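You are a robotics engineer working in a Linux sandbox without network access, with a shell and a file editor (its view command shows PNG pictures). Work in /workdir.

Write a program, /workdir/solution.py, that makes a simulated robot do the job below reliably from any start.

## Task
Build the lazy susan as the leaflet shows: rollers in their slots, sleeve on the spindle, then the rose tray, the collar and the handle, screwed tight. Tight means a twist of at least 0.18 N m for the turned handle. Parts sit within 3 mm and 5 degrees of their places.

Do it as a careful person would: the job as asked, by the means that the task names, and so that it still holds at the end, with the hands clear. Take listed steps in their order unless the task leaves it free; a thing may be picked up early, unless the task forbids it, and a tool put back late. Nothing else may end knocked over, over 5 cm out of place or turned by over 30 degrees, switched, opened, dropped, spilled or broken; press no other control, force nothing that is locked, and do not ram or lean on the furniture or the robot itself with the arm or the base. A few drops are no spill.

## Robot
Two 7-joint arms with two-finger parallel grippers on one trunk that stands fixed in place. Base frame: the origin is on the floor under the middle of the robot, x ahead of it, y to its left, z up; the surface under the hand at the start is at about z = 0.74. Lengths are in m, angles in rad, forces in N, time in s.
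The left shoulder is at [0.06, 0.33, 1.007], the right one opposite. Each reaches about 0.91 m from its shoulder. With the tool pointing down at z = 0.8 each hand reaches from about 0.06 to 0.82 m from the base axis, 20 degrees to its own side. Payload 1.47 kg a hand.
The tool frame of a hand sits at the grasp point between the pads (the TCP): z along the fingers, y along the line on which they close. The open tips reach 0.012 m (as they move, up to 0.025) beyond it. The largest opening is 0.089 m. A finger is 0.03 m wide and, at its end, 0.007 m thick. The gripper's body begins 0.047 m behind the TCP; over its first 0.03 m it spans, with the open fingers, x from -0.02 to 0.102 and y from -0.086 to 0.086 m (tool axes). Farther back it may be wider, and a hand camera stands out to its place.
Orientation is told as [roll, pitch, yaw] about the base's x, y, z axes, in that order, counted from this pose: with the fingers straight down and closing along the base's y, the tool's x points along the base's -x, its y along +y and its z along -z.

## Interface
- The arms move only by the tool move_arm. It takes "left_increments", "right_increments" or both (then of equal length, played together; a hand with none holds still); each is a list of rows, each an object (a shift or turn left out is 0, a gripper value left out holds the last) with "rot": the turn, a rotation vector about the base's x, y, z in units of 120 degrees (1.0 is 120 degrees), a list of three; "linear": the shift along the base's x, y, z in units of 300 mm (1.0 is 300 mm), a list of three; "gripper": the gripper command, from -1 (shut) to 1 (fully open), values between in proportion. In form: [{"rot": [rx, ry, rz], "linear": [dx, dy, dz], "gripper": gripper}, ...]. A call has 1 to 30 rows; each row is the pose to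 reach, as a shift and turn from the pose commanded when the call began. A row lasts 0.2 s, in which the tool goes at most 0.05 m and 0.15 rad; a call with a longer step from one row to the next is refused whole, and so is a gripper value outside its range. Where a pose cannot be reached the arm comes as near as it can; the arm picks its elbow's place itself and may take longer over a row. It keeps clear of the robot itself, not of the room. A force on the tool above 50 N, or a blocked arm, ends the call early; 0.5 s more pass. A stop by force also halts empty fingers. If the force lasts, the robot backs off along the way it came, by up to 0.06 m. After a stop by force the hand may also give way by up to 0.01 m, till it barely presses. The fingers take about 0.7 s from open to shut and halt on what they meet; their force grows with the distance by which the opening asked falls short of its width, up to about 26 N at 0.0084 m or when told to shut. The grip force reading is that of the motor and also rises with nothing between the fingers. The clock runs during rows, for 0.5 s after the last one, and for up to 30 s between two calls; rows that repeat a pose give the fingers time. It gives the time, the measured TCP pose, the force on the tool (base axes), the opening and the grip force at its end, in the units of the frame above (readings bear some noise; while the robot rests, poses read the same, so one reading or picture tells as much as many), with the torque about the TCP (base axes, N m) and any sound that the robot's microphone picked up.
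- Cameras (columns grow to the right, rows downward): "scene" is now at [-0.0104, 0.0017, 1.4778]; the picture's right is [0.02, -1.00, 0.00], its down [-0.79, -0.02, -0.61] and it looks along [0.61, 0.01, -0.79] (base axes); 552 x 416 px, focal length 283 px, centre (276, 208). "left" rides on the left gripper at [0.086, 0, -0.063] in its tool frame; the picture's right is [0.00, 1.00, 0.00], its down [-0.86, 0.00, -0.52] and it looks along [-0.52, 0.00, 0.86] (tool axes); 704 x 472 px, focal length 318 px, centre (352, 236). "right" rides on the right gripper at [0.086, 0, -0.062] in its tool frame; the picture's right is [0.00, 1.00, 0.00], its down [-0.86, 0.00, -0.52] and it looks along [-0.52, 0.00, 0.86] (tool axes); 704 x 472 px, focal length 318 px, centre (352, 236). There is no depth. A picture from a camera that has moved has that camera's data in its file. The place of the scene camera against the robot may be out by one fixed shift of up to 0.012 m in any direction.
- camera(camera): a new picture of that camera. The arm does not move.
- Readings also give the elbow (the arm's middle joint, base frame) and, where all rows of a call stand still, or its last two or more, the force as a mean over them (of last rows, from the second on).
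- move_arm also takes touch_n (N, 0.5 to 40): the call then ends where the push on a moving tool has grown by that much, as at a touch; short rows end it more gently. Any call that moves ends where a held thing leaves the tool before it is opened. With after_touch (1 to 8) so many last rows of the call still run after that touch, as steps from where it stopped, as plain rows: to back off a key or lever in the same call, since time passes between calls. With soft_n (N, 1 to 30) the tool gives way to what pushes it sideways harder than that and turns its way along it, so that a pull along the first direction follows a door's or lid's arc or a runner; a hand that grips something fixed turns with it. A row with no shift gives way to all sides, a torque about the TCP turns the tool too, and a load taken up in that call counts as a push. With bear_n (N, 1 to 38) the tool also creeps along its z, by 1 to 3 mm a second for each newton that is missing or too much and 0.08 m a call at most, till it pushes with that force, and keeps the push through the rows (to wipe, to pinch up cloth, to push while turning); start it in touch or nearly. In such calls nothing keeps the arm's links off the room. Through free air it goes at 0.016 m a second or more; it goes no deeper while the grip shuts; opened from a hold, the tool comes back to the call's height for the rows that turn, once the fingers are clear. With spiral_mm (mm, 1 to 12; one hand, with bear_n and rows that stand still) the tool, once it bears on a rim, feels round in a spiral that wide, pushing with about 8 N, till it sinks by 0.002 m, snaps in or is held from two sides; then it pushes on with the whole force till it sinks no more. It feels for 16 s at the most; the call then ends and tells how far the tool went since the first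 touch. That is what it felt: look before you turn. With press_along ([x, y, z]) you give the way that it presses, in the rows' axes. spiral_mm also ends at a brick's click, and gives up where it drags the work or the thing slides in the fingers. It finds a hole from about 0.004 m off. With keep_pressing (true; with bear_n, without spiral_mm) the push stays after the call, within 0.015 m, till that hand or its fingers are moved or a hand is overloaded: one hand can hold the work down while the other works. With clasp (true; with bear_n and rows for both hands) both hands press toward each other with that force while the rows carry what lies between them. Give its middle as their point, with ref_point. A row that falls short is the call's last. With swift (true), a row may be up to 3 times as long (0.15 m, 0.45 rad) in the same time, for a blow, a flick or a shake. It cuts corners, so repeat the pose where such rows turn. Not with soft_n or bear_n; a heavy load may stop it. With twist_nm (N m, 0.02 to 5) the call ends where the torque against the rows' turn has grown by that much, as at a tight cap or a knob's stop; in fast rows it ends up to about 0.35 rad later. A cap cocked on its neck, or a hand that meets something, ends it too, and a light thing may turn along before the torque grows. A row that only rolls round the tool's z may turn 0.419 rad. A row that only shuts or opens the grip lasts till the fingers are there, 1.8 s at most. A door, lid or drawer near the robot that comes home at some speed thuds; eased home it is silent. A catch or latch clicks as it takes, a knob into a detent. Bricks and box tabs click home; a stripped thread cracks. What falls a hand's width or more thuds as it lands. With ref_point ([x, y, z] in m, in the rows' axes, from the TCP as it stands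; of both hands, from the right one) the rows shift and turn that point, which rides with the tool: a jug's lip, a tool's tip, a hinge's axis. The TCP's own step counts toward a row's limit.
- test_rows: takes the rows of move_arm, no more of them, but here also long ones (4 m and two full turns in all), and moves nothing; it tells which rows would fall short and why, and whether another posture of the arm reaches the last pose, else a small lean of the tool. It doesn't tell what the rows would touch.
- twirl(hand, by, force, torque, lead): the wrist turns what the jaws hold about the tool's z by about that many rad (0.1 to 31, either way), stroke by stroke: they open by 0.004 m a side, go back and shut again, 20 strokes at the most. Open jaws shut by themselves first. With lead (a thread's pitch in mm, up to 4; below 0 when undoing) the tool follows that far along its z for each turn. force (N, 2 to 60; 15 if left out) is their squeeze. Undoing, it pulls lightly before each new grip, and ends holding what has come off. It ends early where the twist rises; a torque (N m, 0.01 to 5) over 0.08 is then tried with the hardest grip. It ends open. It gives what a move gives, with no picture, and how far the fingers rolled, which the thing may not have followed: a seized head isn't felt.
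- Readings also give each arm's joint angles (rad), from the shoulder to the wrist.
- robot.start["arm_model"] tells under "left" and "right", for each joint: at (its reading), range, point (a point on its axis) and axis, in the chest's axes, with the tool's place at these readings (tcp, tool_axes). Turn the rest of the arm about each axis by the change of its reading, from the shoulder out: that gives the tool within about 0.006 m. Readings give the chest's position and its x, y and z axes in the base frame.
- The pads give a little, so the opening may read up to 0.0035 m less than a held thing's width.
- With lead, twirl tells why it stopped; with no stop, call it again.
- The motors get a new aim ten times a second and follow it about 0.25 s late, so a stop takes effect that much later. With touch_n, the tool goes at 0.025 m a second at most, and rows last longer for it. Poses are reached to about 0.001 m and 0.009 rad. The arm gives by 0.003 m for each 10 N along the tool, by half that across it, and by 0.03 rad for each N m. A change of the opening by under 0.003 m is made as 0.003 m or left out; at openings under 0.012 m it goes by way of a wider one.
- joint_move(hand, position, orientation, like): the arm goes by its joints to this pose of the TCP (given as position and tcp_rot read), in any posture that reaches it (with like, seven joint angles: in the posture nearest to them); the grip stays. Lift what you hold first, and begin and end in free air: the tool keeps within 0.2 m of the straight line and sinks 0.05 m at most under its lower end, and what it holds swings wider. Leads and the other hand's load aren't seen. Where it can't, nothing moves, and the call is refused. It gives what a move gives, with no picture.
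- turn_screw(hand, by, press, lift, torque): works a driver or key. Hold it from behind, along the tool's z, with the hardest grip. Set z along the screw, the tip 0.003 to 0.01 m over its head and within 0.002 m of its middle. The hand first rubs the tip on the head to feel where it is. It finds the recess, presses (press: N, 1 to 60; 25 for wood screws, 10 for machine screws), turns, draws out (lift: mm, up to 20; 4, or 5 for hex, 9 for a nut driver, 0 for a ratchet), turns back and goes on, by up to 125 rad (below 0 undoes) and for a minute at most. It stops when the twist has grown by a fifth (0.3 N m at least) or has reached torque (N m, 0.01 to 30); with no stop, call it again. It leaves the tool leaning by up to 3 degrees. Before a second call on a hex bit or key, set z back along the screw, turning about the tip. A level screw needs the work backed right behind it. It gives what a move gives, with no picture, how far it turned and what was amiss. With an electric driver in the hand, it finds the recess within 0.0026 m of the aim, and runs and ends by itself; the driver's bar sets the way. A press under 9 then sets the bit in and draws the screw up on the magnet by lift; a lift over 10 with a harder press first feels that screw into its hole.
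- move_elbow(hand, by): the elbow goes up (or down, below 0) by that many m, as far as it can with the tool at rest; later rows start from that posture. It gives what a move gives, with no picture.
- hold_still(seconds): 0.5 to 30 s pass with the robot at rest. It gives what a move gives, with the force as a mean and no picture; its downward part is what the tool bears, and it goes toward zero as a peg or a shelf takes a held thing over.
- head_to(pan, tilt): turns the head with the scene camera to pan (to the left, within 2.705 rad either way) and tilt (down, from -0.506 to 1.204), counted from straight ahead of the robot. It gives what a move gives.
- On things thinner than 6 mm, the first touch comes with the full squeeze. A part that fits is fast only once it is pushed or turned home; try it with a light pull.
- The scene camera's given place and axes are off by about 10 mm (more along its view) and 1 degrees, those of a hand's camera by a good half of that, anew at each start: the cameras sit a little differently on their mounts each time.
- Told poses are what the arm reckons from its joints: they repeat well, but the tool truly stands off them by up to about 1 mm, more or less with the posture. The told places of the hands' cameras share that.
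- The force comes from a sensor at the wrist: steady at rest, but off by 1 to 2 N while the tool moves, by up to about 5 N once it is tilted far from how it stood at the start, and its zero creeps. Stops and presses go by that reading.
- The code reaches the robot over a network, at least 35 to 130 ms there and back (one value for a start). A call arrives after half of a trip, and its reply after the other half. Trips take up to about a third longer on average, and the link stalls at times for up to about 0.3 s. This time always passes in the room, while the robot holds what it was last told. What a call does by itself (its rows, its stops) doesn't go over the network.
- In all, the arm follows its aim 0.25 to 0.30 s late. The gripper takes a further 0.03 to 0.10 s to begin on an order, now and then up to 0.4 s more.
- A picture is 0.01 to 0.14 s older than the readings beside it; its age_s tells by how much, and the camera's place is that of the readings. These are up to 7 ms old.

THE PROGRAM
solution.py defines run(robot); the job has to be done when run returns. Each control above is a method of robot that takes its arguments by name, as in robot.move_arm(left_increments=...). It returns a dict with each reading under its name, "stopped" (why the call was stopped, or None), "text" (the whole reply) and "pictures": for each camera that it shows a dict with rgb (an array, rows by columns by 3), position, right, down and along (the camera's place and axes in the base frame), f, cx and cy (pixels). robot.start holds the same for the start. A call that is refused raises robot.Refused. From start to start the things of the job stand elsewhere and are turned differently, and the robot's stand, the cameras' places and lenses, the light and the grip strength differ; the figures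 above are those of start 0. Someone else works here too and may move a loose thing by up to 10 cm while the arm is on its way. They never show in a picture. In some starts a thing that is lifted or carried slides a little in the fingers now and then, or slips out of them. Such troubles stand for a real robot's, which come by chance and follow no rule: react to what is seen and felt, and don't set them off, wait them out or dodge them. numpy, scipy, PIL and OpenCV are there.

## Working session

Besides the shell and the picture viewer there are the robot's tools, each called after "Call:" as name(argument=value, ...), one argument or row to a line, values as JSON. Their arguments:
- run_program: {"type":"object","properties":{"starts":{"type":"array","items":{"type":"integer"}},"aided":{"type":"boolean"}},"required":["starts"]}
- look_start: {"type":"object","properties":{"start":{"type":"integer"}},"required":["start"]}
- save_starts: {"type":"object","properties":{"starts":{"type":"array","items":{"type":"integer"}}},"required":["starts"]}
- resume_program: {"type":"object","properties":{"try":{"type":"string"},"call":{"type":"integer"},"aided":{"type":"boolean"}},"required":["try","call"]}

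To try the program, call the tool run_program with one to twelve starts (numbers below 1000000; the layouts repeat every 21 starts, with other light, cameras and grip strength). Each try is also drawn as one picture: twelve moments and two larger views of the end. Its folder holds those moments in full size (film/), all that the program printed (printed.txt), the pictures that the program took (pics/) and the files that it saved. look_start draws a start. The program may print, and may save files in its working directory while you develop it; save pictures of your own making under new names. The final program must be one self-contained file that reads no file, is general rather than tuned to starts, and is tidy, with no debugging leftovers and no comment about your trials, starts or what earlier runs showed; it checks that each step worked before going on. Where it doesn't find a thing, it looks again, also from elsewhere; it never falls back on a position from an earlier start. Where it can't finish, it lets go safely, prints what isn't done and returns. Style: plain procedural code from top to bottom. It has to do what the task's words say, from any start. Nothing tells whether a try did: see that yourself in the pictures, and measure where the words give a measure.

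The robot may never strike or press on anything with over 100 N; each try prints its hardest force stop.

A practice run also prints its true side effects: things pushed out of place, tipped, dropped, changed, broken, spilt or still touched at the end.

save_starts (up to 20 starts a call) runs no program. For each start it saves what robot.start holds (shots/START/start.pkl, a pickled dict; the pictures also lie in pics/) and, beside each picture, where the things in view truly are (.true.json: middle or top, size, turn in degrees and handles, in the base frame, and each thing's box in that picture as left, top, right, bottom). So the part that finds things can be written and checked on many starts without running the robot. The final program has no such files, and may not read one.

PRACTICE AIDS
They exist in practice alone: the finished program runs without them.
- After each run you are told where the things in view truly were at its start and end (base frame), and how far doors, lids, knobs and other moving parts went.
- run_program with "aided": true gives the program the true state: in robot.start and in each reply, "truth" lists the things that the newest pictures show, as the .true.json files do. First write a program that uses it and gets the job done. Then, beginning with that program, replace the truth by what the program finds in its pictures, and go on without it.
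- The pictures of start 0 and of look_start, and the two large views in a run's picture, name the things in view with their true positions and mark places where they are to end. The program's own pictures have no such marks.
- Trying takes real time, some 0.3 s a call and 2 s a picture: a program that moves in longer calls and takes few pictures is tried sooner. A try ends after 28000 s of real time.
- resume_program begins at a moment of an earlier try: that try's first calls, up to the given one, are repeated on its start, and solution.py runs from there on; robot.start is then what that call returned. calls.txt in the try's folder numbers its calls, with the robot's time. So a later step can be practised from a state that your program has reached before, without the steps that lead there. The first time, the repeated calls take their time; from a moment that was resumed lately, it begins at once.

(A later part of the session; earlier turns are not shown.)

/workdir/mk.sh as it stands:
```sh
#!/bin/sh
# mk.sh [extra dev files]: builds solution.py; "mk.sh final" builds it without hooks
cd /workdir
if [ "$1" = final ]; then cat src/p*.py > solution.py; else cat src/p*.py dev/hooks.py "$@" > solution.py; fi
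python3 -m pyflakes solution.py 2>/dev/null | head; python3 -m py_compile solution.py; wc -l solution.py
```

```bash
cd /workdir; cat src/p4_plan.py
```

```text
# ---------------------------------------------------------------- planning

def holds_of(name):
    """The ways to hold a part, the best first: how it then lies in the tool's axes and how wide it is there."""
    width, height, depths, most_lean = GRIPS[name]
    holds = []
    for depth, aside, lean in itertools.product(depths, (0, -0.01, 0.01), np.radians(range(-most_lean, most_lean + 1, 15))):
        axis = np.array([math.sin(lean), 0, -math.cos(lean)])
        cost = (1.5 if name == 'collar' else 0.6) * abs(lean) + 30 * abs(aside) + 0.5 * (1 - depth / depths[0]) + 2 * (name == 'roller')
        holds.append(dict(make_part(name, [aside, 0, tip_reach(width) - depth] - height * axis, axis), width=width, cost=cost))
    if name == 'roller':
        # By the wheel's faces, with the tips short of the axle.
        holds += [dict(make_part(name, [aside, 0, tip_reach(0.014) + short], [0, 1, 0]), width=0.014,
                       cost=100 * (short - 0.005) + 30 * abs(aside)) for short in (0.005, 0.007) for aside in (0, -0.008, 0.008)]
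    return sorted(holds, key=lambda hold: hold['cost'])


def clearance_maps(parts):
    heights = height_map(parts)
    return widened(heights, 0.002), widened(heights, 0.008)


def pose_costs(hand, places, tools, openings, maps, rise):
    """How poor each pose of the tool is: leaning, close to things, far to go, or awkward there and that much higher."""
    tilts = np.arccos(np.clip(-tools[:, 2, 2], -1, 1))
    costs = np.where(tilts < 1.2, tilts ** 2, np.inf)
    open_to = np.isfinite(costs)
    points = places[open_to, None] + np.vstack([gripper_points(opening) for opening in openings]) @ tools[open_to].transpose(0, 2, 1)
    near, wide = (np.maximum(0, 0.001 + (height_at(heights, points) - points[..., 2]).max(1)) for heights in maps)
    free = (near < 0.004) & (points[..., 1].max(1) < state['plates']['board']['middle'][1] + TABLE_SIDE - 0.025)
    costs[open_to] += np.where(free, 400 * near + np.minimum(100 * wide, 0.5), np.inf)
    open_to = np.isfinite(costs)
    if open_to.any():
        (low, low_cost), (high, high_cost) = (postures(hand, places[open_to] + UP * up, tools[open_to]) for up in (0, rise))
        way = abs(high - reading(hand, 'joint angles')).max(1)
        costs[open_to] += np.where(abs(high - low).max(1) < 0.8, np.maximum(low_cost, high_cost) + 0.05 * way, np.inf)
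    return costs


def best_pose(hand, hold, goals, maps, chance=0.0):
    """The cost, the tool's pose and the goal that are best for having a held part at one of the goals.

    Chance stirs the costs, so that a second attempt goes another way.
    """
    spins = Rotation.from_rotvec(np.arange(72)[:, None] * UP * math.pi / 36).as_matrix() @ axis_frame(hold['axis']).T
    signs = (1, -1) if hold['name'] in REVERSIBLE else (1,)
    tools = np.vstack([axis_frame(sign * goal['axis']) @ spins for goal in goals for sign in signs])
    goals = [goal for goal in goals for _ in range(len(signs) * len(spins))]
    places = np.array([goal['middle'] for goal in goals]) - tools @ hold['middle']
    costs = pose_costs(hand, places, tools, (hold['width'], hold['width'] + FINGER_ROOM), maps, goals[0].get('rise', HOVER))
    costs += [goal.get('cost', 0) for goal in goals] + 2 * tools[:, 2, 1] ** 2
    if goals[0].get('kind') == 'spindle' and hold['name'] == 'handle':
        costs += abs(SIDES[hand] * postures(hand, places, tools)[0][:, 6] - WOUND_WRIST)
    costs += chance * (state['dice'].random() + np.cos(state['dice'].uniform(0, 2 * math.pi) + np.arange(len(costs)) * math.pi / 36) + 1)
    best = np.argmin(costs)
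    return costs[best], (places[best], tools[best]), goals[best]


def slot_goals(others):
    """A roller in or a little over each free slot: the knuckles and the pads' corners may keep it from going right in."""
    slots = [slot for slot in seats_of('roller') if all(misfit(slot, other)[0] > 0.02 for other in others)]
    return [dict(slot, middle=slot['middle'] + UP * drop, axis=turn_by(lean * np.cross(slot['axis'], UP)) @ slot['axis'],
                 kind='slot', drop=drop, hover=0.035, cost=40 * drop + 4 * abs(lean))
            for slot in slots for drop, lean in [(0.001, 0), (0.003, 0), (0.005, 0), (0.008, 0), (0.012, 0),
                                                 (0.005, 0.07), (0.005, -0.07), (0.008, 0.14), (0.008, -0.14)]]


def seat_goals(hold, others):
    """Where a held part belongs. The handle can go there only from a hold that lets the wrist turn it."""
    name = hold['name']
    if name == 'roller':
        return slot_goals(others)
    in_line = np.linalg.norm(hold['middle'][:2]) < 0.003 and hold['axis'][2] < -0.995
    hover = ENTRIES[name] + 0.02
    return [dict(seats_of(name)[0], kind='spindle', hover=hover, rise=hover)] if name != 'handle' or in_line else []


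def table_goals(name, others):
    """A part set down on a free place before the board, to be taken anew from there: upright, or else lying."""
    heights = widened(height_map(others), math.hypot(radius_of(name), half_length(name)) + 0.01)
    places = [state['plates']['board']['middle'] + [ahead, aside, 0] for ahead in (-0.22, -0.285) for aside in (-0.1, -0.2, 0, 0.1)]
    places = [place for place in places if height_at(heights, place) < TOPS['table'] + 0.001
              and apart(place, state['plates']['base']['middle']) > 0.18 + radius_of(name)]
    return [dict(resting_part(name, np.append(place[:2], TOPS['table'] + drop), math.radians(tilt), math.pi),
                 kind='table', drop=drop, hover=0.03, cost=4 + 3 * bool(tilt) + 150 * drop)
            for place in places[:2] for tilt in RESTS[name] for drop in (0, 0.005)]


def plan_move(part, others, to_seat, chance):
    """The hand, the hold and the tool's pose for taking a part, so that it can go to its seat or else to the table."""
    maps, best = clearance_maps(others), (np.inf, None)
    aside = table_goals(part['name'], others)
    for seating in (True, False) if to_seat else (False,):
        for hold, hand in itertools.product(holds_of(part['name']), HANDS):
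            goals = seat_goals(hold, others) if seating else aside
            if goals and hold['cost'] + min(goal.get('cost', 0) for goal in goals) < best[0] - 0.1:
                cost, pose, _ = best_pose(hand, hold, [dict(part, cost=hold['cost'])], maps, chance)
                cost += best_pose(hand, hold, goals, maps)[0] if cost < best[0] else 0
                best = min(best, (cost, (hand, hold, pose)), key=lambda choice: choice[0])
    return best[1]


def destination(hand, hold, to_seat):
    """The tool's pose and the goal for a part that is in the hand: its seat if that can be done, else the table."""
    parts = state['parts']
    maps = clearance_maps(parts)
    for goals in (seat_goals(hold, parts) if to_seat else [], table_goals(hold['name'], parts)):
        cost, pose, goal = best_pose(hand, hold, goals, maps) if goals else (np.inf, None, None)
        if np.isfinite(cost):
            return pose, goal
    return None, None


def plan_views(place, attempt):
    """A hand and two poses from which its camera sees a place slantwise, from sides a quarter turn apart."""
    slant, bearings, rolls = 0.66, np.arange(24) * math.pi / 12, np.radians([0, 30, -30, 60, -60, 90, -90])
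    sight = np.array([-math.sin(slant), 0, math.cos(slant)])
    tools = np.array([tool_axes(bearing) @ turn_by(sight * roll) for bearing in bearings for roll in rolls])
    places = np.append(place[:2], max(place[2], TOPS['base'])) - tools @ (CAMERA_PLACE + 0.24 * sight)
    maps = [widened(height_map(state['parts']), 0.02) + 0.01] * 2
    costs = np.array([pose_costs(hand, places, tools, [FULL_OPENING], maps, 0.02) for hand in HANDS]).reshape(2, 24, -1)
    singles = np.minimum(costs.min(2), 50) + 0.6 * bool(attempt) * np.cos(bearings + 2.4 * attempt)
    singles += [[0.1 * (apart(tool_pose(hand)[0], PARKS[hand]) < 0.02)] for hand in HANDS]
    side, first = np.unravel_index(np.argmin(singles + np.roll(singles, -6, 1)), singles.shape)
    picks = [k * len(rolls) + np.argmin(costs[side, k]) for k in (first, (first + 6) % 24) if np.isfinite(costs[side, k]).any()]
    picks.sort(key=lambda k: costs[side].ravel()[k])
    return HANDS[side], [(places[k], tools[k]) for k in picks]
```

```bash
cd /workdir; cat src/p5_job.py
```

```text
# ---------------------------------------------------------------- looking round

def all_but(part):
    return [other for other in state['parts'] if other is not part]


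def move_base(base):
    """Takes a new measure of the base on; the parts that sit on it go with it."""
    old = state['plates'].get('base', base)
    turn = (base['angle'] - old['angle'] + math.pi / 3) % (2 * math.pi / 3) - math.pi / 3
    state['plates']['base'] = dict(base, angle=old['angle'] + turn)
    for part in state['parts']:
        if apart(part['middle'], old['middle']) < 0.08 and part['middle'][2] > TOPS['base'] - 0.01:
            part.update(out_of_tool(into_tool(part, plate_pose(old)), plate_pose(state['plates']['base'])))


def on_spindle(part, slack):
    """Whether a part stands upright at a height where only the spindle can carry it, and within slack of it."""
    rise = part['middle'] - seats_of(part['name'])[0]['middle']
    return np.linalg.norm(rise[:2]) < slack and -0.004 < rise[2] < ENTRIES[part['name']] + 0.002 and part['axis'][2] > 0.99


def measure_base(shots, held=()):
    """Measures the base anew: by its rim and slots, or by the spindle once the tray covers those."""
    base, cover = state['plates']['base'], [*state['parts'], *held]
    if not any(on_spindle(tray, 0.02) for tray in known('tray')):
        fit = fit_plate(base, shots, [spindle(), *cover], (8, 5, 3, 2, 2))
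        fit = fit if fit['quality'] > 0.8 else find_plate('base', shots, cover)
        if fit:
            move_base(fit)
    elif not held:
        for tray in find_parts('tray', shots, []):
            if on_spindle(tray, 0.15):
                guess = make_part('spindle', np.append(tray['middle'][:2], spindle()['middle'][2]))
                fit = fit_part(guess, shots, cover, doubt=(0.002, 0.002, *LEVEL[2:]), reaches=(5, 3, 2))
                move_base(dict(base, middle=np.append((fit if fit['quality'] > 0.5 else guess)['middle'][:2], base['middle'][2])))


def shots_of_place(place, attempt=0):
    hand, poses = plan_views(place, attempt)
    shots = []
    for pose in poses:
        if travel(hand, pose):
            set_opening(hand, FULL_OPENING)
            shots.append(take_picture(hand))
    return shots


def observe(place, names, attempt=0):
    """Looks at a place from two sides and brings what is known of the named parts, and of the base, up to date."""
    shots = shots_of_place(place, attempt)
    if shots and apart(place, state['plates']['base']['middle']) < 0.1:
        measure_base(shots)
    for name in names if shots else ():
        others = [part for part in state['parts'] if part['name'] != name]
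        found = [dict(part, centred=apart(part['middle'], place) < 0.08) for part in find_parts(name, shots, others)]
        kept = [part for part in known(name) if apart(part['middle'], place) > 0.08]
        ranked = sorted(found + kept, key=lambda part: (not part['sure'], apart(part['middle'], place) > 0.08, -part['score']))
        distinct = [part for k, part in enumerate(ranked) if all(misfit(part, other)[0] > 0.012 for other in ranked[:k])]
        state['parts'] = others + distinct[:COUNTS[name]]


def all_found(name):
    return sum(part['sure'] for part in known(name)) == COUNTS[name]


def search(name, near, attempt):
    """Looks over the table, from the given place outward, until all parts of that name have been seen beyond doubt."""
    board = state['plates']['board']['middle']
    places = [board + [ahead, aside, 0.015] for ahead in (-0.27, -0.08, 0.07) for aside in (-0.27, 0, 0.25)]
    for place in [near, *sorted(places, key=lambda place: apart(place, near))]:
        for glimpse in [part for part in known(name) if not part['sure'] and not part['centred']]:
            observe(glimpse['middle'], [name], attempt)
        if not all_found(name):
            observe(place, [name], attempt)


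def find_board():
    """Finds the board roughly with the scene camera, turning the head if need be. Tells if it did."""
    for pan, tilt in [(None, None), (0.0, 0.85), (0.4, 0.85), (-0.4, 0.85), (0.0, 0.6)]:
        if pan is not None:
            command('head_to', pan=pan, tilt=tilt)
        shot = take_picture('scene')
        state['grey']['scene'] = np.median(tints(shot), axis=(0, 1))
        board, board_share = find_patch(shot, 'board', TOPS['board'])
        state['plates']['board'] = make_plate('board', board)
        base, base_share = find_patch(shot, 'base', TOPS['base'])
        if min(board_share, base_share) > 0.25:
            # The tray hides the board's left end, so its middle is judged by the base that stands there.
            state['plates']['board'] = make_plate('board', [board[0], base[1]])
            return True
    return False


def calibrate(hand):
    """Learns how a hand's camera sits and what grey looks like in it, from its fingers over the bare table."""
    board, best = state['plates']['board']['middle'], 0.0
    for aside in (0.0, -0.08, 0.08):
        place = board + [-0.2, aside - (0.15 if hand == 'right' else 0.0), 0.135]
        travel(hand, (place, tool_axes(0.0, 0.3)))
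        shots = []
        for opening in (0.035, 0.06, FULL_OPENING):
            set_opening(hand, opening)
            shots.append(take_picture(hand))
        mount, quality = fit_mount(shots)
        if quality > best:
            best, state['mounts'][hand] = quality, mount
            table = np.array([[place[0] + ahead, place[1] + left, TOPS['table']]
                              for ahead in np.linspace(-0.1, 0.02, 10) for left in np.linspace(-0.15, 0.15, 20)])
            state['grey'][hand] = np.median(sample(tints(shots[-1]), project(shots[-1], table[~hidden(shots[-1], table)])), 0)
        if best > 0.65:
            return


def find_plates():
    """Finds the rack, and by it the board exactly, and the base. Tells if it did."""
    plates, tries = state['plates'], [(0, -0.1), (-0.04, 0.02), (-0.04, -0.2), (-0.15, 0), (0, 0.15)]
    for attempt, (ahead, aside) in enumerate(tries):
        shots = shots_of_place(plates['board']['middle'] + [ahead, aside, 0.02], attempt)
        for name in ('rack', 'base'):
            plate = name not in plates and shots and find_plate(name, shots)
            if plate:
                plates[name] = plate
        if 'rack' in plates:
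            angle = plates['rack']['angle']
            plates['board'] = make_plate('board', plates['rack']['middle'] - turn_by(UP * angle) @ RACK_PLACE, angle)
            if 'base' in plates:
                return True
    return False


# ---------------------------------------------------------------- handling

def way_out(pose, distance):
    """The pose that much higher, going along the fingers' faces."""
    closing = pose[1][:, 1]
    return pose[0] + distance * unit(UP - closing[2] * closing), pose[1]


def holding(hand, hold):
    return abs(reading(hand, 'opening') - hold['width']) < 0.005


def let_go(hand, hold, rise=HOVER):
    set_opening(hand, hold['width'] + FINGER_ROOM)
    pose = aimed_pose(hand)
    follow(hand, [way_out(pose, 0.025), raised(pose, rise)], stride=0.02)


def lower(hand, pose, stride):
    """Feels its way down to a pose and tells by how much it stayed above it."""
    follow(hand, [pose], stride=stride, touch_n=4)
    return tool_pose(hand)[0][2] - pose[0][2]


def last_look(hand, part):
    """The part as the hand sees it from just above, or None if it isn't there any more."""
    shot = take_picture(hand)
    if in_rack(part):
        return part if overlap(part, [shot], [part_mask(shot, 'roller in slot')])[0] > 0.2 else None
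    seen = fit_part(part, [shot], all_but(part), doubt=(0.003, 0.003, 0.0001, 0.005, 0.005, 0.005), reaches=(8, 5, 3, 2))
    return seen if seen['quality'] > 0.35 and alike(part, seen, 0.004, 0.1) else None


def reach_round(part, hand, hold, pose, trusted):
    """Brings the open fingers round a part. Gives the tool's pose, or None after backing off."""
    rise = 0.03 if on_spindle(part, 0.004) and part['name'] == 'handle' else HOVER
    if not travel(hand, raised(pose, rise)):
        return None
    set_opening(hand, hold['width'] + FINGER_ROOM)
    blocked = follow(hand, [way_out(pose, min(rise, 0.05))], stride=0.02, touch_n=6)
    seen = None if blocked else last_look(hand, part) or (part if trusted else None)
    if seen:
        pose = carry_over(pose, part, seen)
        follow(hand, [way_out(pose, 0.025)], stride=0.01, touch_n=4)
        if lower(hand, pose, 0.003) < 0.002:
            return pose
    let_go(hand, hold, rise)
    return None


def pick_up(part, hand, hold, pose, trusted):
    """Takes a part and lifts it a little. Tells if it is in the hand."""
    pose = reach_round(part, hand, hold, pose, trusted)
    if not pose:
        return False
    set_opening(hand, 0.0)
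    if not holding(hand, hold):
        let_go(hand, hold)
        return False
    state['parts'] = all_but(part)
    follow(hand, [way_out(pose, 0.025)], stride=0.01)
    return True


def convey(hand, hold, pose):
    """Carries a held part to a pose, no higher than it takes to clear what may stand in the way."""
    start, joints = aimed_pose(hand), reading(hand, 'joint angles')
    way = postures(hand, pose[0][None], pose[1][None])[0] - joints
    shares = np.linspace(0, 1, 2 + int(max(np.linalg.norm(pose[0] - start[0]) / 0.025, abs(way).max() / 0.12)))[:, None]
    places, tools = start[0] + shares * (pose[0] - start[0]), arm_chain(hand, joints + shares * way)[1]
    tools[0], tools[-1] = start[1], pose[1]
    floor = np.maximum(widened(height_map(state['parts']), 0.02) + 0.012, TOPS['board'] + 2 * half_length('handle') + 0.007)
    round_base = apart(map_places(), state['plates']['base']['middle']) < 0.11
    floor[round_base] = np.maximum(floor[round_base], TOPS['base'] + SPINDLE_HEIGHT + 0.008)
    load = places[:, None] + np.vstack([gripper_points(hold['width']), surface_points(hold, 0.006)]) @ tools.transpose(0, 2, 1)
    places = places + maximum_filter1d(np.maximum(0, (height_at(floor, load) - load[..., 2]).max(1)), 3)[:, None] * UP
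    if np.isfinite(postures(hand, places, tools)[1]).all():
        stopped = follow(hand, list(zip(places, tools)), stride=0.03)
    else:
        stopped = follow(hand, [(places[0], tools[0])], stride=0.03) or not travel(hand, (places[-1], tools[-1]))
    if not stopped and follow(hand, [pose], stride=0.02, touch_n=6):
        follow(hand, [raised(tool_pose(hand), 0.01)])
    return not stopped


def measure_hold(shot, hold):
    """How a part lies in the hand now: between the pads it can have slid and swung.

    A roller that is held by its faces merges with the fingers, but its slot guides it in from a little way off.
    """
    if abs(hold['axis'][1]) > 0.9:
        return hold
    tool, part = shot['pose'][1], out_of_tool(hold, shot['pose'])
    contact, round_grip = part['middle'] + GRIPS[part['name']][1] * part['axis'], part['name'] == 'handle'
    firm = fit_part(part, [shot], doubt=(0.0005, 0.0002, 0.001, 0.02, 0.003, 0.02), doubt_axes=tool, reaches=(8, 5, 3, 2))
    guesses = [(shift, np.zeros(3)) for shift in ([0.005, 0, 0], [-0.005, 0, 0], [0, 0, 0.005], [0, 0, -0.005], [0, 0, 0.01])]
    guesses += [(np.zeros(3), [0, turn, 0]) for turn in (0, 0.15, -0.15, 0.3, -0.3)]
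    guesses += [(np.zeros(3), turn * np.cross(hold['axis'], [0, 1, 0])) for turn in (0.15, -0.15) if round_grip]
    doubt, slid = (0.005, 0.002 if round_grip else 0.0002, 0.005, 0.15, 0.15 if round_grip else 0.003, 0.15), []
    for shift, turn in guesses:
        swung = turn_by(tool @ turn)
        guess = dict(part, middle=contact + swung @ (part['middle'] - contact) + tool @ shift, axis=swung @ part['axis'])
        slid.append(fit_part(guess, [shot], doubt=doubt, doubt_axes=tool, reaches=(10, 8, 5, 3, 2)))
    best = max([dict(firm, quality=firm['quality'] + 0.12), *slid], key=lambda fit: fit['quality'])
    if misfit(best, part)[1] < 0.035:
        best['axis'] = part['axis']
    return into_tool(best, shot['pose']) if best['quality'] > 0.5 else hold


def set_down(hand, pose, goal):
    """Lowers a held part onto the table. Tells if it got there."""
    follow(hand, [raised(pose, 0.012)], stride=0.02, touch_n=4)
    return lower(hand, raised(pose, -0.002 * (not goal['drop'])), 0.002) < 0.012


def work_in(hand, pose, goal):
    """Lowers a held part into its slot or onto the spindle, feeling for the hole where it meets a rim. Tells if it went in."""
    name = goal['name']
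    follow(hand, [raised(pose, ENTRIES[name] - goal.get('drop', 0) + 0.004)], stride=0.01, touch_n=4)
    enough = {'roller': 0.011 - goal.get('drop', 0), 'handle': (THREAD_START + ENTRIES[name]) / 2}.get(name, 0.002)
    for spirals_left in (2, 1, 0):
        place, tool = aimed_pose(hand)
        short = lower(hand, (np.append(place[:2], pose[0][2]), tool), 0.002)
        if short < enough or not spirals_left:
            return short < enough
        command('move_arm', **{f'{hand}_increments': [{}] * 3}, bear_n=8, spiral_mm=3, press_along=[0, 0, -1])
        state['aims'][hand] = None


def wind_back(hand):
    """Rolls the fingers back round the handle, to where the wrist's strokes begin."""
    place, tool = tool_pose(hand)
    roll = WOUND_WRIST - SIDES[hand] * reading(hand, 'joint angles')[6]
    if abs(roll) > 0.5:
        follow(hand, [(place, turn_by(UP * roll * share) @ tool) for share in (0.5, 1)])


def tighten(hand):
    """Turns the snug handle on in small steps, bearing down a little, until the wrist feels that it is tight."""
    wind_back(hand)
    command('hold_still', seconds=0.5)
    slack = reading(hand, 'torque')[2]
    set_opening(hand, 0.0)
    for _ in range(24):
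        place, tool = aimed_pose(hand)
        follow(hand, [(place - 0.0001 * UP, turn_by(-0.02 * UP) @ tool)])
        if reading(hand, 'torque')[2] - slack > TIGHT_TWIST:
            return True
    return False


def screw(hand, height):
    """Runs the handle down its thread from that height over the seat and tightens it."""
    lead = 1000 * THREAD_PITCH
    for _ in range(8):
        wind_back(hand)
        stopped = command('twirl', hand=hand, by=13.0, force=15, torque=SNUG_TWIST, lead=lead)
        height -= THREAD_PITCH * state['reply'].get('fingers rolled', 0) / (2 * math.pi)
        if stopped and 'twist' in stopped and height > 0.003:
            # It binds too early, so the thread is given another start.
            command('twirl', hand=hand, by=-2.6, force=26, lead=-lead)
            height += THREAD_PITCH * 2.6 / (2 * math.pi)
        elif stopped or height < -0.004:
            state['tight'] = bool(stopped) and 'twist' in stopped and tighten(hand)
            return


def put_down_here(hand, hold):
    """Lowers what is left in the hand, if anything, onto whatever is under it, and lets go."""
    place, tool = tool_pose(hand)
    if reading(hand, 'opening') > 0.002:
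        lower(hand, (np.append(place[:2], TOPS['table']), tool), 0.004)
    let_go(hand, hold, 0.05)


def carry(hand, hold, to_seat):
    """Brings a held part to its seat, or else sets it on the table. Tells where to look for it, and how often it balked."""
    name, balks = hold['name'], 0
    for rounds_left in range(6, -1, -1):
        pose, goal = destination(hand, hold, to_seat and balks < 2 and rounds_left > 1)
        if not (pose and holding(hand, hold) and convey(hand, hold, raised(pose, goal['hover'])) and holding(hand, hold)):
            break
        shot, base, planned = take_picture(hand), state['plates']['base'], hold
        hold = measure_hold(shot, hold)
        if goal['kind'] != 'table' and name != 'tray':
            measure_base([shot], [out_of_tool(hold, shot['pose'])])
            goal = out_of_tool(into_tool(goal, plate_pose(base)), plate_pose(state['plates']['base']))
        as_planned = alike(hold, planned, 0.003, 0.06) and apart(base['middle'], state['plates']['base']['middle']) < 0.005
        if as_planned or not rounds_left:
            pose = carry_over(pose, out_of_tool(hold, pose), goal)
            if set_down(hand, pose, goal) if goal['kind'] == 'table' else work_in(hand, pose, goal):
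                if name == 'handle' and goal['kind'] == 'spindle':
                    screw(hand, THREAD_START)
                let_go(hand, hold, goal.get('rise', HOVER))
                placed = make_part(name, goal['middle'] - UP * goal.get('drop', 0), goal['axis'])
                state['parts'].append(dict(placed, sure=False, score=0.0, centred=False))
                return goal['middle'], balks
            balks += 1
            follow(hand, [(np.append(tool_pose(hand)[0][:2], pose[0][2] + goal['hover']), pose[1])], stride=0.01)
    put_down_here(hand, hold)
    return np.append(tool_pose(hand)[0][:2], TOPS['base']), balks


def screw_on(handle):
    """Takes hold of a handle that is on the spindle already, and screws it tight."""
    hold, maps = holds_of('handle')[0], clearance_maps(all_but(handle))
    goals = [dict(handle, axis=UP, rise=0.03)]
    cost, pose, hand = min(((*best_pose(hand, hold, goals, maps)[:2], hand) for hand in HANDS), key=lambda choice: choice[0])
    if np.isfinite(cost) and reach_round(handle, hand, hold, pose, True):
        screw(hand, (handle['middle'] - seats_of('handle')[0]['middle'])[2])
        let_go(hand, hold, 0.03)


# ---------------------------------------------------------------- the job

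def is_done(name):
    return sum(map(is_seated, known(name))) == COUNTS[name] and (name != 'handle' or state['tight'])


def next_part(name):
    """The part to move next for a step: the farthest loose one, or first one that the tray would come down over."""
    middle = state['plates']['base']['middle']
    in_the_way = [part for part in known('collar') + known('handle')
                  if name == 'tray' and apart(section_rings(part), middle).min() < radius_of('tray') + 0.015]
    loose = [part for part in known(name) if not is_seated(part) or name == 'handle']
    return next(iter(in_the_way + sorted(loose, key=lambda part: -part['middle'][0])), None)


def look_after(name, place, attempt):
    """Looks for a part where it should be, and at what it or the hand may have disturbed there; then elsewhere."""
    base = state['plates']['base']['middle']
    if apart(place, base) < 0.07:
        observe(base + UP * (place - base)[2], ['roller', name] if name == 'sleeve' else [name], attempt)
    else:
        observe(place, [other for other in COUNTS if other == name or other != 'tray' and not is_done(other)], attempt)
    search(name, place, attempt + 1)


def advance(name, attempt):
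    """One go at the step of that name, and a look at what came of it."""
    part = next_part(name)
    if not part:
        search(name, state['plates']['base']['middle'], attempt)
        return
    place, misses = part['middle'], 0
    if part['name'] == 'handle' and on_spindle(part, 0.004):
        screw_on(part)
    elif part['centred'] or in_rack(part):
        misses = sum(other['name'] == part['name'] and alike(part, other, 0.004, 0.2) for other in state['taken'])
        state['taken'].append(dict(part))
        plan = plan_move(part, all_but(part), part['name'] == name, 0.3 * misses)
        if plan and pick_up(part, *plan, misses > 0):
            place, balks = carry(*plan[:2], part['name'] == name)
            if balks > 1:
                observe(state['plates']['base']['middle'], ['roller', 'sleeve'] if name == 'tray' else [], attempt)
    look_after(part['name'], place, misses)


def build():
    for hand in HANDS:
        # The arm unwinds on the spot first, so that its elbow stays off the walls on the way back.
        swing(hand, (tool_pose(hand)[0], tool_axes(0.0)))
        park(hand)
    if not find_board():
        return
    for hand in ('right', 'left'):
        calibrate(hand)
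    if not find_plates():
        return
    board = state['plates']['board']['middle']
    observe(board + [-0.04, 0.26, 0.0], ['tray'])
    observe(board + [0.0, -0.25, 0.0], ['roller', 'sleeve', 'collar', 'handle'])
    for name in COUNTS:
        search(name, board + [-0.04, 0.26 if name == 'tray' else -0.32, 0.0], 1)
    attempts, fruitless = dict.fromkeys(COUNTS, 0), 0
    while fruitless < 3:
        name = next((name for name in COUNTS if not is_done(name)), None)
        if name is None or attempts[name] >= 7 + 3 * COUNTS[name]:
            return
        advance(name, attempts[name])
        attempts[name] += 1
        fruitless = 0 if all_found(name) else fruitless + 1


def run(robot):
    state.update(robot=robot, reply=robot.start, dice=np.random.default_rng(0), solids={}, mounts={}, grey={}, aims={},
                 plates={}, parts=[], taken=[], tight=False)
    build()
    for hand in HANDS:
        park(hand)
    undone = [name for name in COUNTS if 'base' not in state['plates'] or not is_done(name)]
    if undone:
        print('Not done:', ', '.join(undone))
```

```bash
cd /workdir; cat dev/hooks.py; cat chk lg; ls runs | tail -30
```

```text
# ======== development hooks (not part of the solution)
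import pickle, time, traceback
np.set_printoptions(precision=4, suppress=True, linewidth=250)
_log = open('log.txt', 'w'); _shots = []; _n = [0]; _truth = {}; _t0 = time.time()
def say(*a): print(*a, file=_log, flush=True)
def tell(p):
    if p is None or p is False: return str(p)
    if 'angle' in p: return '%s %s %.1f q%.2f' % (p['name'], (p['middle'] * 1000).round(1), math.degrees(p['angle']), p.get('quality', 0))
    a = p['axis']
    return '%s %s az%.0f tilt%.1f q%.2f o%.2f' % (p['name'], (p['middle'] * 1000).round(1), math.degrees(math.atan2(a[1], a[0])), math.degrees(math.acos(np.clip(a[2], -1, 1))), p.get('quality', 0), p.get('score', 0)) + (' v%.1f' % p['views'] if 'views' in p else '') + (' ?' if p.get('sure') is False else '')
def true_of(name):
    key = {'base': 'green base', 'rack': 'board'}.get(name, name)
    return ' TRUE ' + ';'.join('%s y%d t%d' % ([round(1000 * c) for c in t['centre']], t['yaw'], t['tilt']) for t in _truth.get('last') or [] if key in t['name']) if _truth.get('last') else ''
def wrap(name, after):
    inner = globals()[name]
    def outer(*a, **k):
        r = inner(*a, **k); after(r, *a, **k); return r
    globals()[name] = outer
def before(name, first):
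    inner = globals()[name]
    def outer(*a, **k):
        first(*a, **k); return inner(*a, **k)
    globals()[name] = outer
class Spy:
    def __init__(s, robot): s.r = robot; s.start = robot.start; s.Refused = robot.Refused
    def __getattr__(s, n):
        def f(**k):
            _n[0] += 1
            if _n[0] > 1600: raise RuntimeError('too many calls')
            try: r = getattr(s.r, n)(**k)
            except s.r.Refused as e: say('  REFUSED', _n[0], n, str(e)[:300]); raise
            if n == 'camera': _truth['last'] = r.get('truth')
            elif n != 'hold_still':
                h = k.get('hand') or ('left' if 'left_increments' in k else 'right')
                opts = {a: b for a, b in k.items() if a not in ('hand', 'position', 'orientation', 'like') and 'increments' not in a}
                extra = [l for l in r['text'].split('\n') if n == 'twirl' and not l.startswith(('left', 'right', 'time_s', 'chest', 'head'))]
                if n == 'twirl' and 'fingers rolled' not in r: say('KEYS', list(r))
                say('    .', _n[0], n[:5], h[0], 't%.0f' % r['time_s'], (np.array(r[h + '_position']) * 1000).round(1), 'F', r[h + '_force'], 'T', r[h + '_torque'], 'w', r[h + '_opening'], 'J', np.round(r[h + '_joint angles'], 1)[[0, 1, 2, 6]], 'E%.2f' % r[h + '_elbow'][1], opts or '', ('STOP ' + r['stopped'][:130]) if r['stopped'] else '', extra or '')
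            return r
        return f
def _pic(shot, cam):
    _shots.append(dict(shot, rgb=cv2.imencode('.png', shot['rgb'].astype(np.uint8))[1], truth=_truth.get('last'), call=_n[0],
                       plates={k: dict(v) for k, v in state['plates'].items()}, parts=[dict(p) for p in state['parts']], grey=dict(state['grey'])))
    say('    . pic', len(_shots) - 1, cam, 'call', _n[0])
wrap('take_picture', _pic)
wrap('fit_mount', lambda r, *a: say('mount', (r[0] * 1000).round(1), 'q%.2f' % r[1]))
wrap('find_board', lambda r: say('board', tell(state['plates'].get('board')), true_of('rack')))
wrap('find_plate', lambda r, name, *a: say('find_plate', name, tell(r), true_of(name)))
wrap('measure_base', lambda r, *a: say('  base', tell(state['plates']['base']), true_of('base')))
wrap('find_parts', lambda r, name, *a: say('  found', name, 'pic', len(_shots) - 1, [tell(p) for p in r], true_of(name)))
wrap('plan_move', lambda r, part, *a: say('PLAN', 'call', _n[0], tell(part), '->', r and (r[0], tell(r[1]), 'cost%.2f' % r[1]['cost'], 'tilt%.0f' % math.degrees(math.acos(min(1, -r[2][1][2, 2]))))))
before('convey', lambda hand, hold, pose: say('  convey', (pose[0] * 1000).round(0)))
before('put_down_here', lambda *a: say('  PUT DOWN HERE call', _n[0]))
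wrap('pick_up', lambda r, *a: say('  picked' if r else '  PICK FAILED'))
wrap('measure_hold', lambda r, shot, hold: say('  hold pic', len(_shots) - 1, tell(hold), '->', tell(r), 'world', tell(out_of_tool(r, shot['pose'])), true_of(hold['name'])))
before('work_in', lambda hand, pose, goal: say('  work_in', tell(goal), 'drop', goal.get('drop'), 'tcp', (pose[0] * 1000).round(1), 'tilt%.0f' % math.degrees(math.acos(min(1, -pose[1][2, 2])))))
wrap('work_in', lambda r, *a: say('  in' if r else '  WORK_IN FAILED'))
before('search', lambda name, near, attempt: sum(p['sure'] for p in known(name)) < COUNTS[name] and say('SEARCH', name, near))
wrap('tighten', lambda r, *a: say('  TIGHT' if r else '  NOT TIGHT', state['reply'][a[0] + '_torque']))
wrap('last_look', lambda r, *a: r is None and say('  LAST LOOK FAILED'))
_fit_part = fit_part
def fit_part(guess, shots, cover=(), **k):
    r = _fit_part(guess, shots, cover, **k)
    if k.get('reaches') in ((8, 5, 3, 2), (5, 3, 2)): say('  refit', tell(guess), '->', tell(r), true_of(guess['name']))
    return r
_run = run
def run(robot):
    try: _run(Spy(robot))
    except Exception: say(traceback.format_exc()); print(traceback.format_exc()[-600:])
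    say('PRESS', [l for l in state['reply']['text'].split('\n') if 'so far' in l])
    say('END real %.0fs sim %.0fs calls %d' % (time.time() - _t0, state['reply']['time_s'], _n[0]), [tell(p) for p in state['parts']])
    pickle.dump(_shots, open('shots.pkl', 'wb'))
#!/bin/sh
for r in "$@"; do echo "== $r $(head -3 $r/printed.txt)"; grep -h "STOP\|FAILED\|SEARCH\|REFUSED\|TIGHT\|PUT DOWN\|Traceback\|DROPPED\|so far\|-> None" $r/log.txt | grep -v "twist\|touch\|sank\|felt" | sed 's/F \[.*E-\?0\.[0-9]* / /; s/; the commanded.*//' | cut -c1-150; done
#!/bin/sh
grep -v "^    \.\|^  refit\|^  base" $1/log.txt | sed 's/ q0.00 o0.00//g' | cut -c1-${2:-300}
015_start4
015_start5
015_start6
015_start7
015_start8
015_start9
016_start1
016_start10
016_start14
016_start15
016_start16
016_start17
016_start19
016_start20
016_start3
016_start4
016_start8
016_start9
017_start0
017_start11
017_start12
017_start13
017_start18
017_start2
017_start20
017_start4
017_start5
017_start6
017_start7
017_start9
```

```bash
cd /workdir; ./mk.sh
```

```text
1558 solution.py
```

Call:
run_program(
  starts=[21,22,23,24,25,26,27,28,29,30,31,32],
  aided=true,
)

```text
start 21: the program ran to its end; ended at 702 s after 312 calls; force stops 0; side effects: none; picture: runs/018_start21/film.png
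truly, at the start (base frame, m): round green base middle [0.626, 0.056, 0.794], turned -90.0 degrees; black roller middle [0.577, -0.144, 0.765], turned -180.0 degrees; black roller middle [0.642, -0.144, 0.765], turned -180.0 degrees; black roller middle [0.707, -0.143, 0.765], turned -180.0 degrees; brass sleeve middle [0.754, -0.124, 0.772], turned 97.0 degrees; rose tray middle [0.603, 0.323, 0.765], turned -168.0 degrees; brass collar middle [0.64, -0.243, 0.75], turned 127.0 degrees; turned handle middle [0.601, -0.312, 0.764], turned 134.0 degrees; lazy susan project board middle [0.661, 0.057, 0.754], turned -90.0 degrees
truly, at the end (base frame, m): rose tray middle [0.627, 0.057, 0.801], turned 140.0 degrees; brass collar middle [0.626, 0.057, 0.826], turned -172.0 degrees; turned handle middle [0.626, 0.057, 0.861], turned 49.0 degrees

start 22: the program ran to its end; ended at 750 s after 356 calls; force stops 0; side effects: none; picture: runs/018_start22/film.png
truly, at the start (base frame, m): round green base middle [0.573, 0.099, 0.794], turned -90.0 degrees; black roller middle [0.523, -0.101, 0.765], turned 180.0 degrees; black roller middle [0.588, -0.101, 0.765], turned 180.0 degrees; black roller middle [0.653, -0.101, 0.765], turned 180.0 degrees; brass sleeve middle [0.742, 0.009, 0.772], turned -11.0 degrees; rose tray middle [0.589, 0.385, 0.765], turned -133.0 degrees; brass collar middle [0.545, -0.05, 0.75], turned -2.0 degrees; turned handle middle [0.547, -0.296, 0.76], turned -37.0 degrees; lazy susan project board middle [0.608, 0.099, 0.754], turned -90.0 degrees
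truly, at the end (base frame, m): round green base middle [0.572, 0.097, 0.794], turned -90.0 degrees; rose tray middle [0.572, 0.097, 0.801], turned 170.0 degrees; brass collar middle [0.572, 0.097, 0.826], turned 21.0 degrees; turned handle middle [0.572, 0.097, 0.861], turned -176.0 degrees

start 23: the program ran to its end; ended at 722 s after 358 calls; force stops 0; side effects: none; picture: runs/018_start23/film.png
truly, at the start (base frame, m): round green base middle [0.584, 0.215, 0.794], turned -9.0 degrees; black roller middle [0.522, 0.007, 0.765], turned -178.0 degrees; black roller middle [0.587, 0.009, 0.765], turned -178.0 degrees; black roller middle [0.652, 0.011, 0.765], turned -178.0 degrees; brass sleeve middle [0.7, 0.058, 0.772], turned 115.0 degrees; rose tray middle [0.586, 0.504, 0.765], turned 179.0 degrees; brass collar middle [0.524, 0.063, 0.75], turned 1.0 degrees; turned handle middle [0.465, 0.059, 0.764], turned 86.0 degrees; lazy susan project board middle [0.601, 0.209, 0.754], turned -88.0 degrees
truly, at the end (base frame, m): rose tray middle [0.584, 0.214, 0.801], turned 130.0 degrees; brass collar middle [0.584, 0.214, 0.826], turned 32.0 degrees; turned handle middle [0.583, 0.214, 0.861], turned 165.0 degrees

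start 24: the program ran to its end; ended at 747 s after 340 calls; force stops 0; side effects: none; picture: runs/018_start24/film.png
truly, at the start (base frame, m): round green base middle [0.655, 0.214, 0.794], turned -11.0 degrees; black roller middle [0.565, 0.005, 0.765], turned -180.0 degrees; black roller middle [0.63, 0.005, 0.765], turned -180.0 degrees; black roller middle [0.695, 0.005, 0.765], turned -180.0 degrees; brass sleeve middle [0.706, 0.05, 0.772], turned 15.0 degrees; rose tray middle [0.611, 0.475, 0.765], turned -3.0 degrees; brass collar middle [0.581, -0.063, 0.75], turned -72.0 degrees; turned handle middle [0.645, -0.1, 0.764], turned 137.0 degrees; lazy susan project board middle [0.65, 0.205, 0.754], turned -90.0 degrees
truly, at the end (base frame, m): rose tray middle [0.657, 0.218, 0.801], turned -50.0 degrees; brass collar middle [0.657, 0.219, 0.826], turned -24.0 degrees; turned handle middle [0.656, 0.219, 0.861], turned -68.0 degrees

start 25: the program ran to its end; ended at 813 s after 381 calls; force stops 0; side effects: none; picture: runs/018_start25/film.png
truly, at the start (base frame, m): round green base middle [0.573, 0.11, 0.794], turned -89.0 degrees; black roller middle [0.528, -0.091, 0.765], turned -179.0 degrees; black roller middle [0.593, -0.09, 0.765], turned -179.0 degrees; black roller middle [0.658, -0.089, 0.765], turned -179.0 degrees; brass sleeve middle [0.726, -0.062, 0.772], turned 80.0 degrees; rose tray middle [0.556, 0.358, 0.765], turned 6.0 degrees; brass collar middle [0.591, -0.185, 0.75], turned -104.0 degrees; turned handle middle [0.528, -0.289, 0.76], turned -125.0 degrees; lazy susan project board middle [0.608, 0.11, 0.754], turned -89.0 degrees
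truly, at the end (base frame, m): round green base middle [0.572, 0.108, 0.794], turned -92.0 degrees; rose tray middle [0.573, 0.108, 0.801], turned -22.0 degrees; turned handle middle [0.572, 0.108, 0.861], turned -66.0 degrees

start 26: the program ran to its end; ended at 797 s after 361 calls; force stops 0; side effects: none; picture: runs/018_start26/film.png
truly, at the start (base frame, m): round green base middle [0.565, 0.155, 0.794], turned -90.0 degrees; black roller middle [0.515, -0.045, 0.765], turned -180.0 degrees; black roller middle [0.58, -0.045, 0.765], turned -180.0 degrees; black roller middle [0.645, -0.045, 0.765], turned -180.0 degrees; brass sleeve middle [0.713, 0.151, 0.772], turned 68.0 degrees; rose tray middle [0.533, 0.437, 0.765], turned -178.0 degrees; brass collar middle [0.594, 0.015, 0.75], turned 89.0 degrees; turned handle middle [0.538, -0.133, 0.764], turned -168.0 degrees; lazy susan project board middle [0.6, 0.155, 0.754], turned -90.0 degrees
truly, at the end (base frame, m): rose tray middle [0.565, 0.155, 0.801], turned 179.0 degrees; brass collar middle [0.565, 0.155, 0.826], turned 93.0 degrees; turned handle middle [0.565, 0.155, 0.861], turned -29.0 degrees

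start 27: the program ran to its end; ended at 644 s after 289 calls; force stops 0; side effects: none; picture: runs/018_start27/film.png
truly, at the start (base frame, m): round green base middle [0.576, 0.143, 0.794], turned -89.0 degrees; black roller middle [0.529, -0.057, 0.765], turned -179.0 degrees; black roller middle [0.594, -0.057, 0.765], turned -179.0 degrees; black roller middle [0.659, -0.056, 0.765], turned -179.0 degrees; brass sleeve middle [0.725, -0.087, 0.772], turned 14.0 degrees; rose tray middle [0.54, 0.419, 0.765], turned -167.0 degrees; brass collar middle [0.497, -0.008, 0.75], turned 157.0 degrees; turned handle middle [0.591, -0.207, 0.777], turned 91.0 degrees; lazy susan project board middle [0.611, 0.144, 0.754], turned -89.0 degrees
truly, at the end (base frame, m): rose tray middle [0.577, 0.143, 0.801], turned 154.0 degrees; brass collar middle [0.577, 0.143, 0.826], turned -128.0 degrees; turned handle middle [0.577, 0.143, 0.861], turned 173.0 degrees

start 28: the program ran to its end; ended at 739 s after 351 calls; force stops 0; side effects: none; picture: runs/018_start28/film.png
truly, at the start (base frame, m): round green base middle [0.615, 0.105, 0.794], turned -90.0 degrees; black roller middle [0.565, -0.095, 0.765], turned -180.0 degrees; black roller middle [0.63, -0.095, 0.765], turned -180.0 degrees; black roller middle [0.695, -0.095, 0.765], turned -180.0 degrees; brass sleeve middle [0.769, 0.116, 0.772], turned 35.0 degrees; rose tray middle [0.557, 0.397, 0.765], turned 3.0 degrees; brass collar middle [0.653, -0.163, 0.75], turned -18.0 degrees; turned handle middle [0.592, -0.247, 0.764], turned -112.0 degrees; lazy susan project board middle [0.65, 0.105, 0.754], turned -90.0 degrees
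truly, at the end (base frame, m): rose tray middle [0.615, 0.105, 0.801], turned -54.0 degrees; brass collar middle [0.615, 0.105, 0.826], turned -82.0 degrees; turned handle middle [0.615, 0.105, 0.861], turned 68.0 degrees

start 29: the program ran to its end; ended at 692 s after 314 calls; force stops 0; side effects: none; picture: runs/018_start29/film.png
truly, at the start (base frame, m): round green base middle [0.615, 0.105, 0.794], turned -90.0 degrees; black roller middle [0.565, -0.095, 0.765], turned -180.0 degrees; black roller middle [0.63, -0.095, 0.765], turned -180.0 degrees; black roller middle [0.695, -0.095, 0.765], turned -180.0 degrees; brass sleeve middle [0.777, -0.147, 0.772], turned -14.0 degrees; rose tray middle [0.564, 0.401, 0.765], turned -168.0 degrees; brass collar middle [0.572, -0.04, 0.75], turned -41.0 degrees; turned handle middle [0.539, -0.313, 0.755], turned -62.0 degrees; lazy susan project board middle [0.65, 0.105, 0.754], turned -90.0 degrees
truly, at the end (base frame, m): rose tray middle [0.615, 0.105, 0.801], turned 149.0 degrees; brass collar middle [0.614, 0.105, 0.826], turned 14.0 degrees; turned handle middle [0.615, 0.106, 0.861], turned 60.0 degrees

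start 30: the program ran to its end; ended at 674 s after 306 calls; force stops 0; side effects: none; picture: runs/018_start30/film.png
truly, at the start (base frame, m): round green base middle [0.574, 0.149, 0.794], turned -90.0 degrees; black roller middle [0.524, -0.051, 0.765], turned 180.0 degrees; black roller middle [0.589, -0.051, 0.765], turned 180.0 degrees; black roller middle [0.654, -0.051, 0.765], turned 180.0 degrees; brass sleeve middle [0.659, 0.024, 0.772], turned -84.0 degrees; rose tray middle [0.598, 0.429, 0.765], turned -119.0 degrees; brass collar middle [0.568, -0.131, 0.75], turned -80.0 degrees; turned handle middle [0.542, -0.208, 0.764], turned 162.0 degrees; lazy susan project board middle [0.609, 0.149, 0.754], turned -90.0 degrees
truly, at the end (base frame, m): rose tray middle [0.575, 0.15, 0.801], turned 180.0 degrees; brass collar middle [0.574, 0.15, 0.826], turned -17.0 degrees; turned handle middle [0.574, 0.149, 0.861], turned -102.0 degrees

start 31: the program ran to its end; ended at 667 s after 311 calls; force stops 0; side effects: none; picture: runs/018_start31/film.png
truly, at the start (base frame, m): round green base middle [0.565, 0.255, 0.794], turned -90.0 degrees; black roller middle [0.515, 0.055, 0.765], turned -180.0 degrees; black roller middle [0.58, 0.055, 0.765], turned -180.0 degrees; black roller middle [0.645, 0.055, 0.765], turned -180.0 degrees; brass sleeve middle [0.655, 0.01, 0.772], turned 5.0 degrees; rose tray middle [0.53, 0.523, 0.765], turned 75.0 degrees; brass collar middle [0.594, -0.139, 0.749], turned -48.0 degrees; turned handle middle [0.593, -0.049, 0.764], turned -111.0 degrees; lazy susan project board middle [0.6, 0.255, 0.754], turned -90.0 degrees
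truly, at the end (base frame, m): rose tray middle [0.565, 0.257, 0.801], turned 68.0 degrees; brass collar middle [0.566, 0.256, 0.826], turned 81.0 degrees; turned handle middle [0.565, 0.256, 0.861], turned 24.0 degrees

start 32: the program ran to its end; ended at 760 s after 343 calls; force stops 0; side effects: none; picture: runs/018_start32/film.png
truly, at the start (base frame, m): round green base middle [0.667, 0.051, 0.794], turned -90.0 degrees; black roller middle [0.618, -0.149, 0.765], turned 180.0 degrees; black roller middle [0.683, -0.149, 0.765], turned 180.0 degrees; black roller middle [0.748, -0.149, 0.765], turned 180.0 degrees; brass sleeve middle [0.797, -0.222, 0.772], turned 142.0 degrees; rose tray middle [0.706, 0.35, 0.765], turned -67.0 degrees; brass collar middle [0.604, -0.342, 0.749], turned -166.0 degrees; turned handle middle [0.713, -0.223, 0.764], turned -8.0 degrees; lazy susan project board middle [0.702, 0.051, 0.754], turned -90.0 degrees
truly, at the end (base frame, m): rose tray middle [0.668, 0.051, 0.801], turned -118.0 degrees; brass collar middle [0.667, 0.052, 0.826], turned -83.0 degrees; turned handle middle [0.667, 0.052, 0.861], turned 111.0 degrees
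```

```bash
cd /workdir; ./chk runs/018*
```

```text
== runs/018_start21 
  TIGHT [0.08, -0.01, 0.29]
== runs/018_start22 
  TIGHT [-0.06, 0.08, 0.32]
== runs/018_start23 
  LAST LOOK FAILED
  PICK FAILED
  TIGHT [-0.07, 0.07, 0.32]
== runs/018_start24 
  LAST LOOK FAILED
  PICK FAILED
    . 249 move_ r t454 [586.4 -89.9 867.6]   STOP stopped in row 11 (right hand): the held thing left the tool
  PUT DOWN HERE call 249
  TIGHT [0.26, -0.16, 0.3]
== runs/018_start25 
  LAST LOOK FAILED
  PICK FAILED
  TIGHT [0.04, 0.01, 0.3]
== runs/018_start26 
SEARCH sleeve [ 0.5596 -0.165   0.746 ]
    . 184 move_ l t321 [390.5 -42.1 839.7]   STOP stopped in row 11 (left hand): the held thing left the tool
  PUT DOWN HERE call 184
  PUT DOWN HERE call 272
  TIGHT [-0.04, -0.04, 0.29]
== runs/018_start27 
  TIGHT [-0.26, 0.06, 0.33]
== runs/018_start28 
SEARCH sleeve [ 0.6101 -0.2155  0.746 ]
  TIGHT [0.03, -0.08, 0.3]
== runs/018_start29 
  TIGHT [0.03, -0.12, 0.31]
== runs/018_start30 
  TIGHT [0.07, 0.01, 0.3]
== runs/018_start31 
  LAST LOOK FAILED
  PICK FAILED
  TIGHT [0.02, 0.11, 0.3]
== runs/018_start32 
SEARCH collar [ 0.6622 -0.2696  0.746 ]
  TIGHT [0.02, 0.05, 0.31]
```

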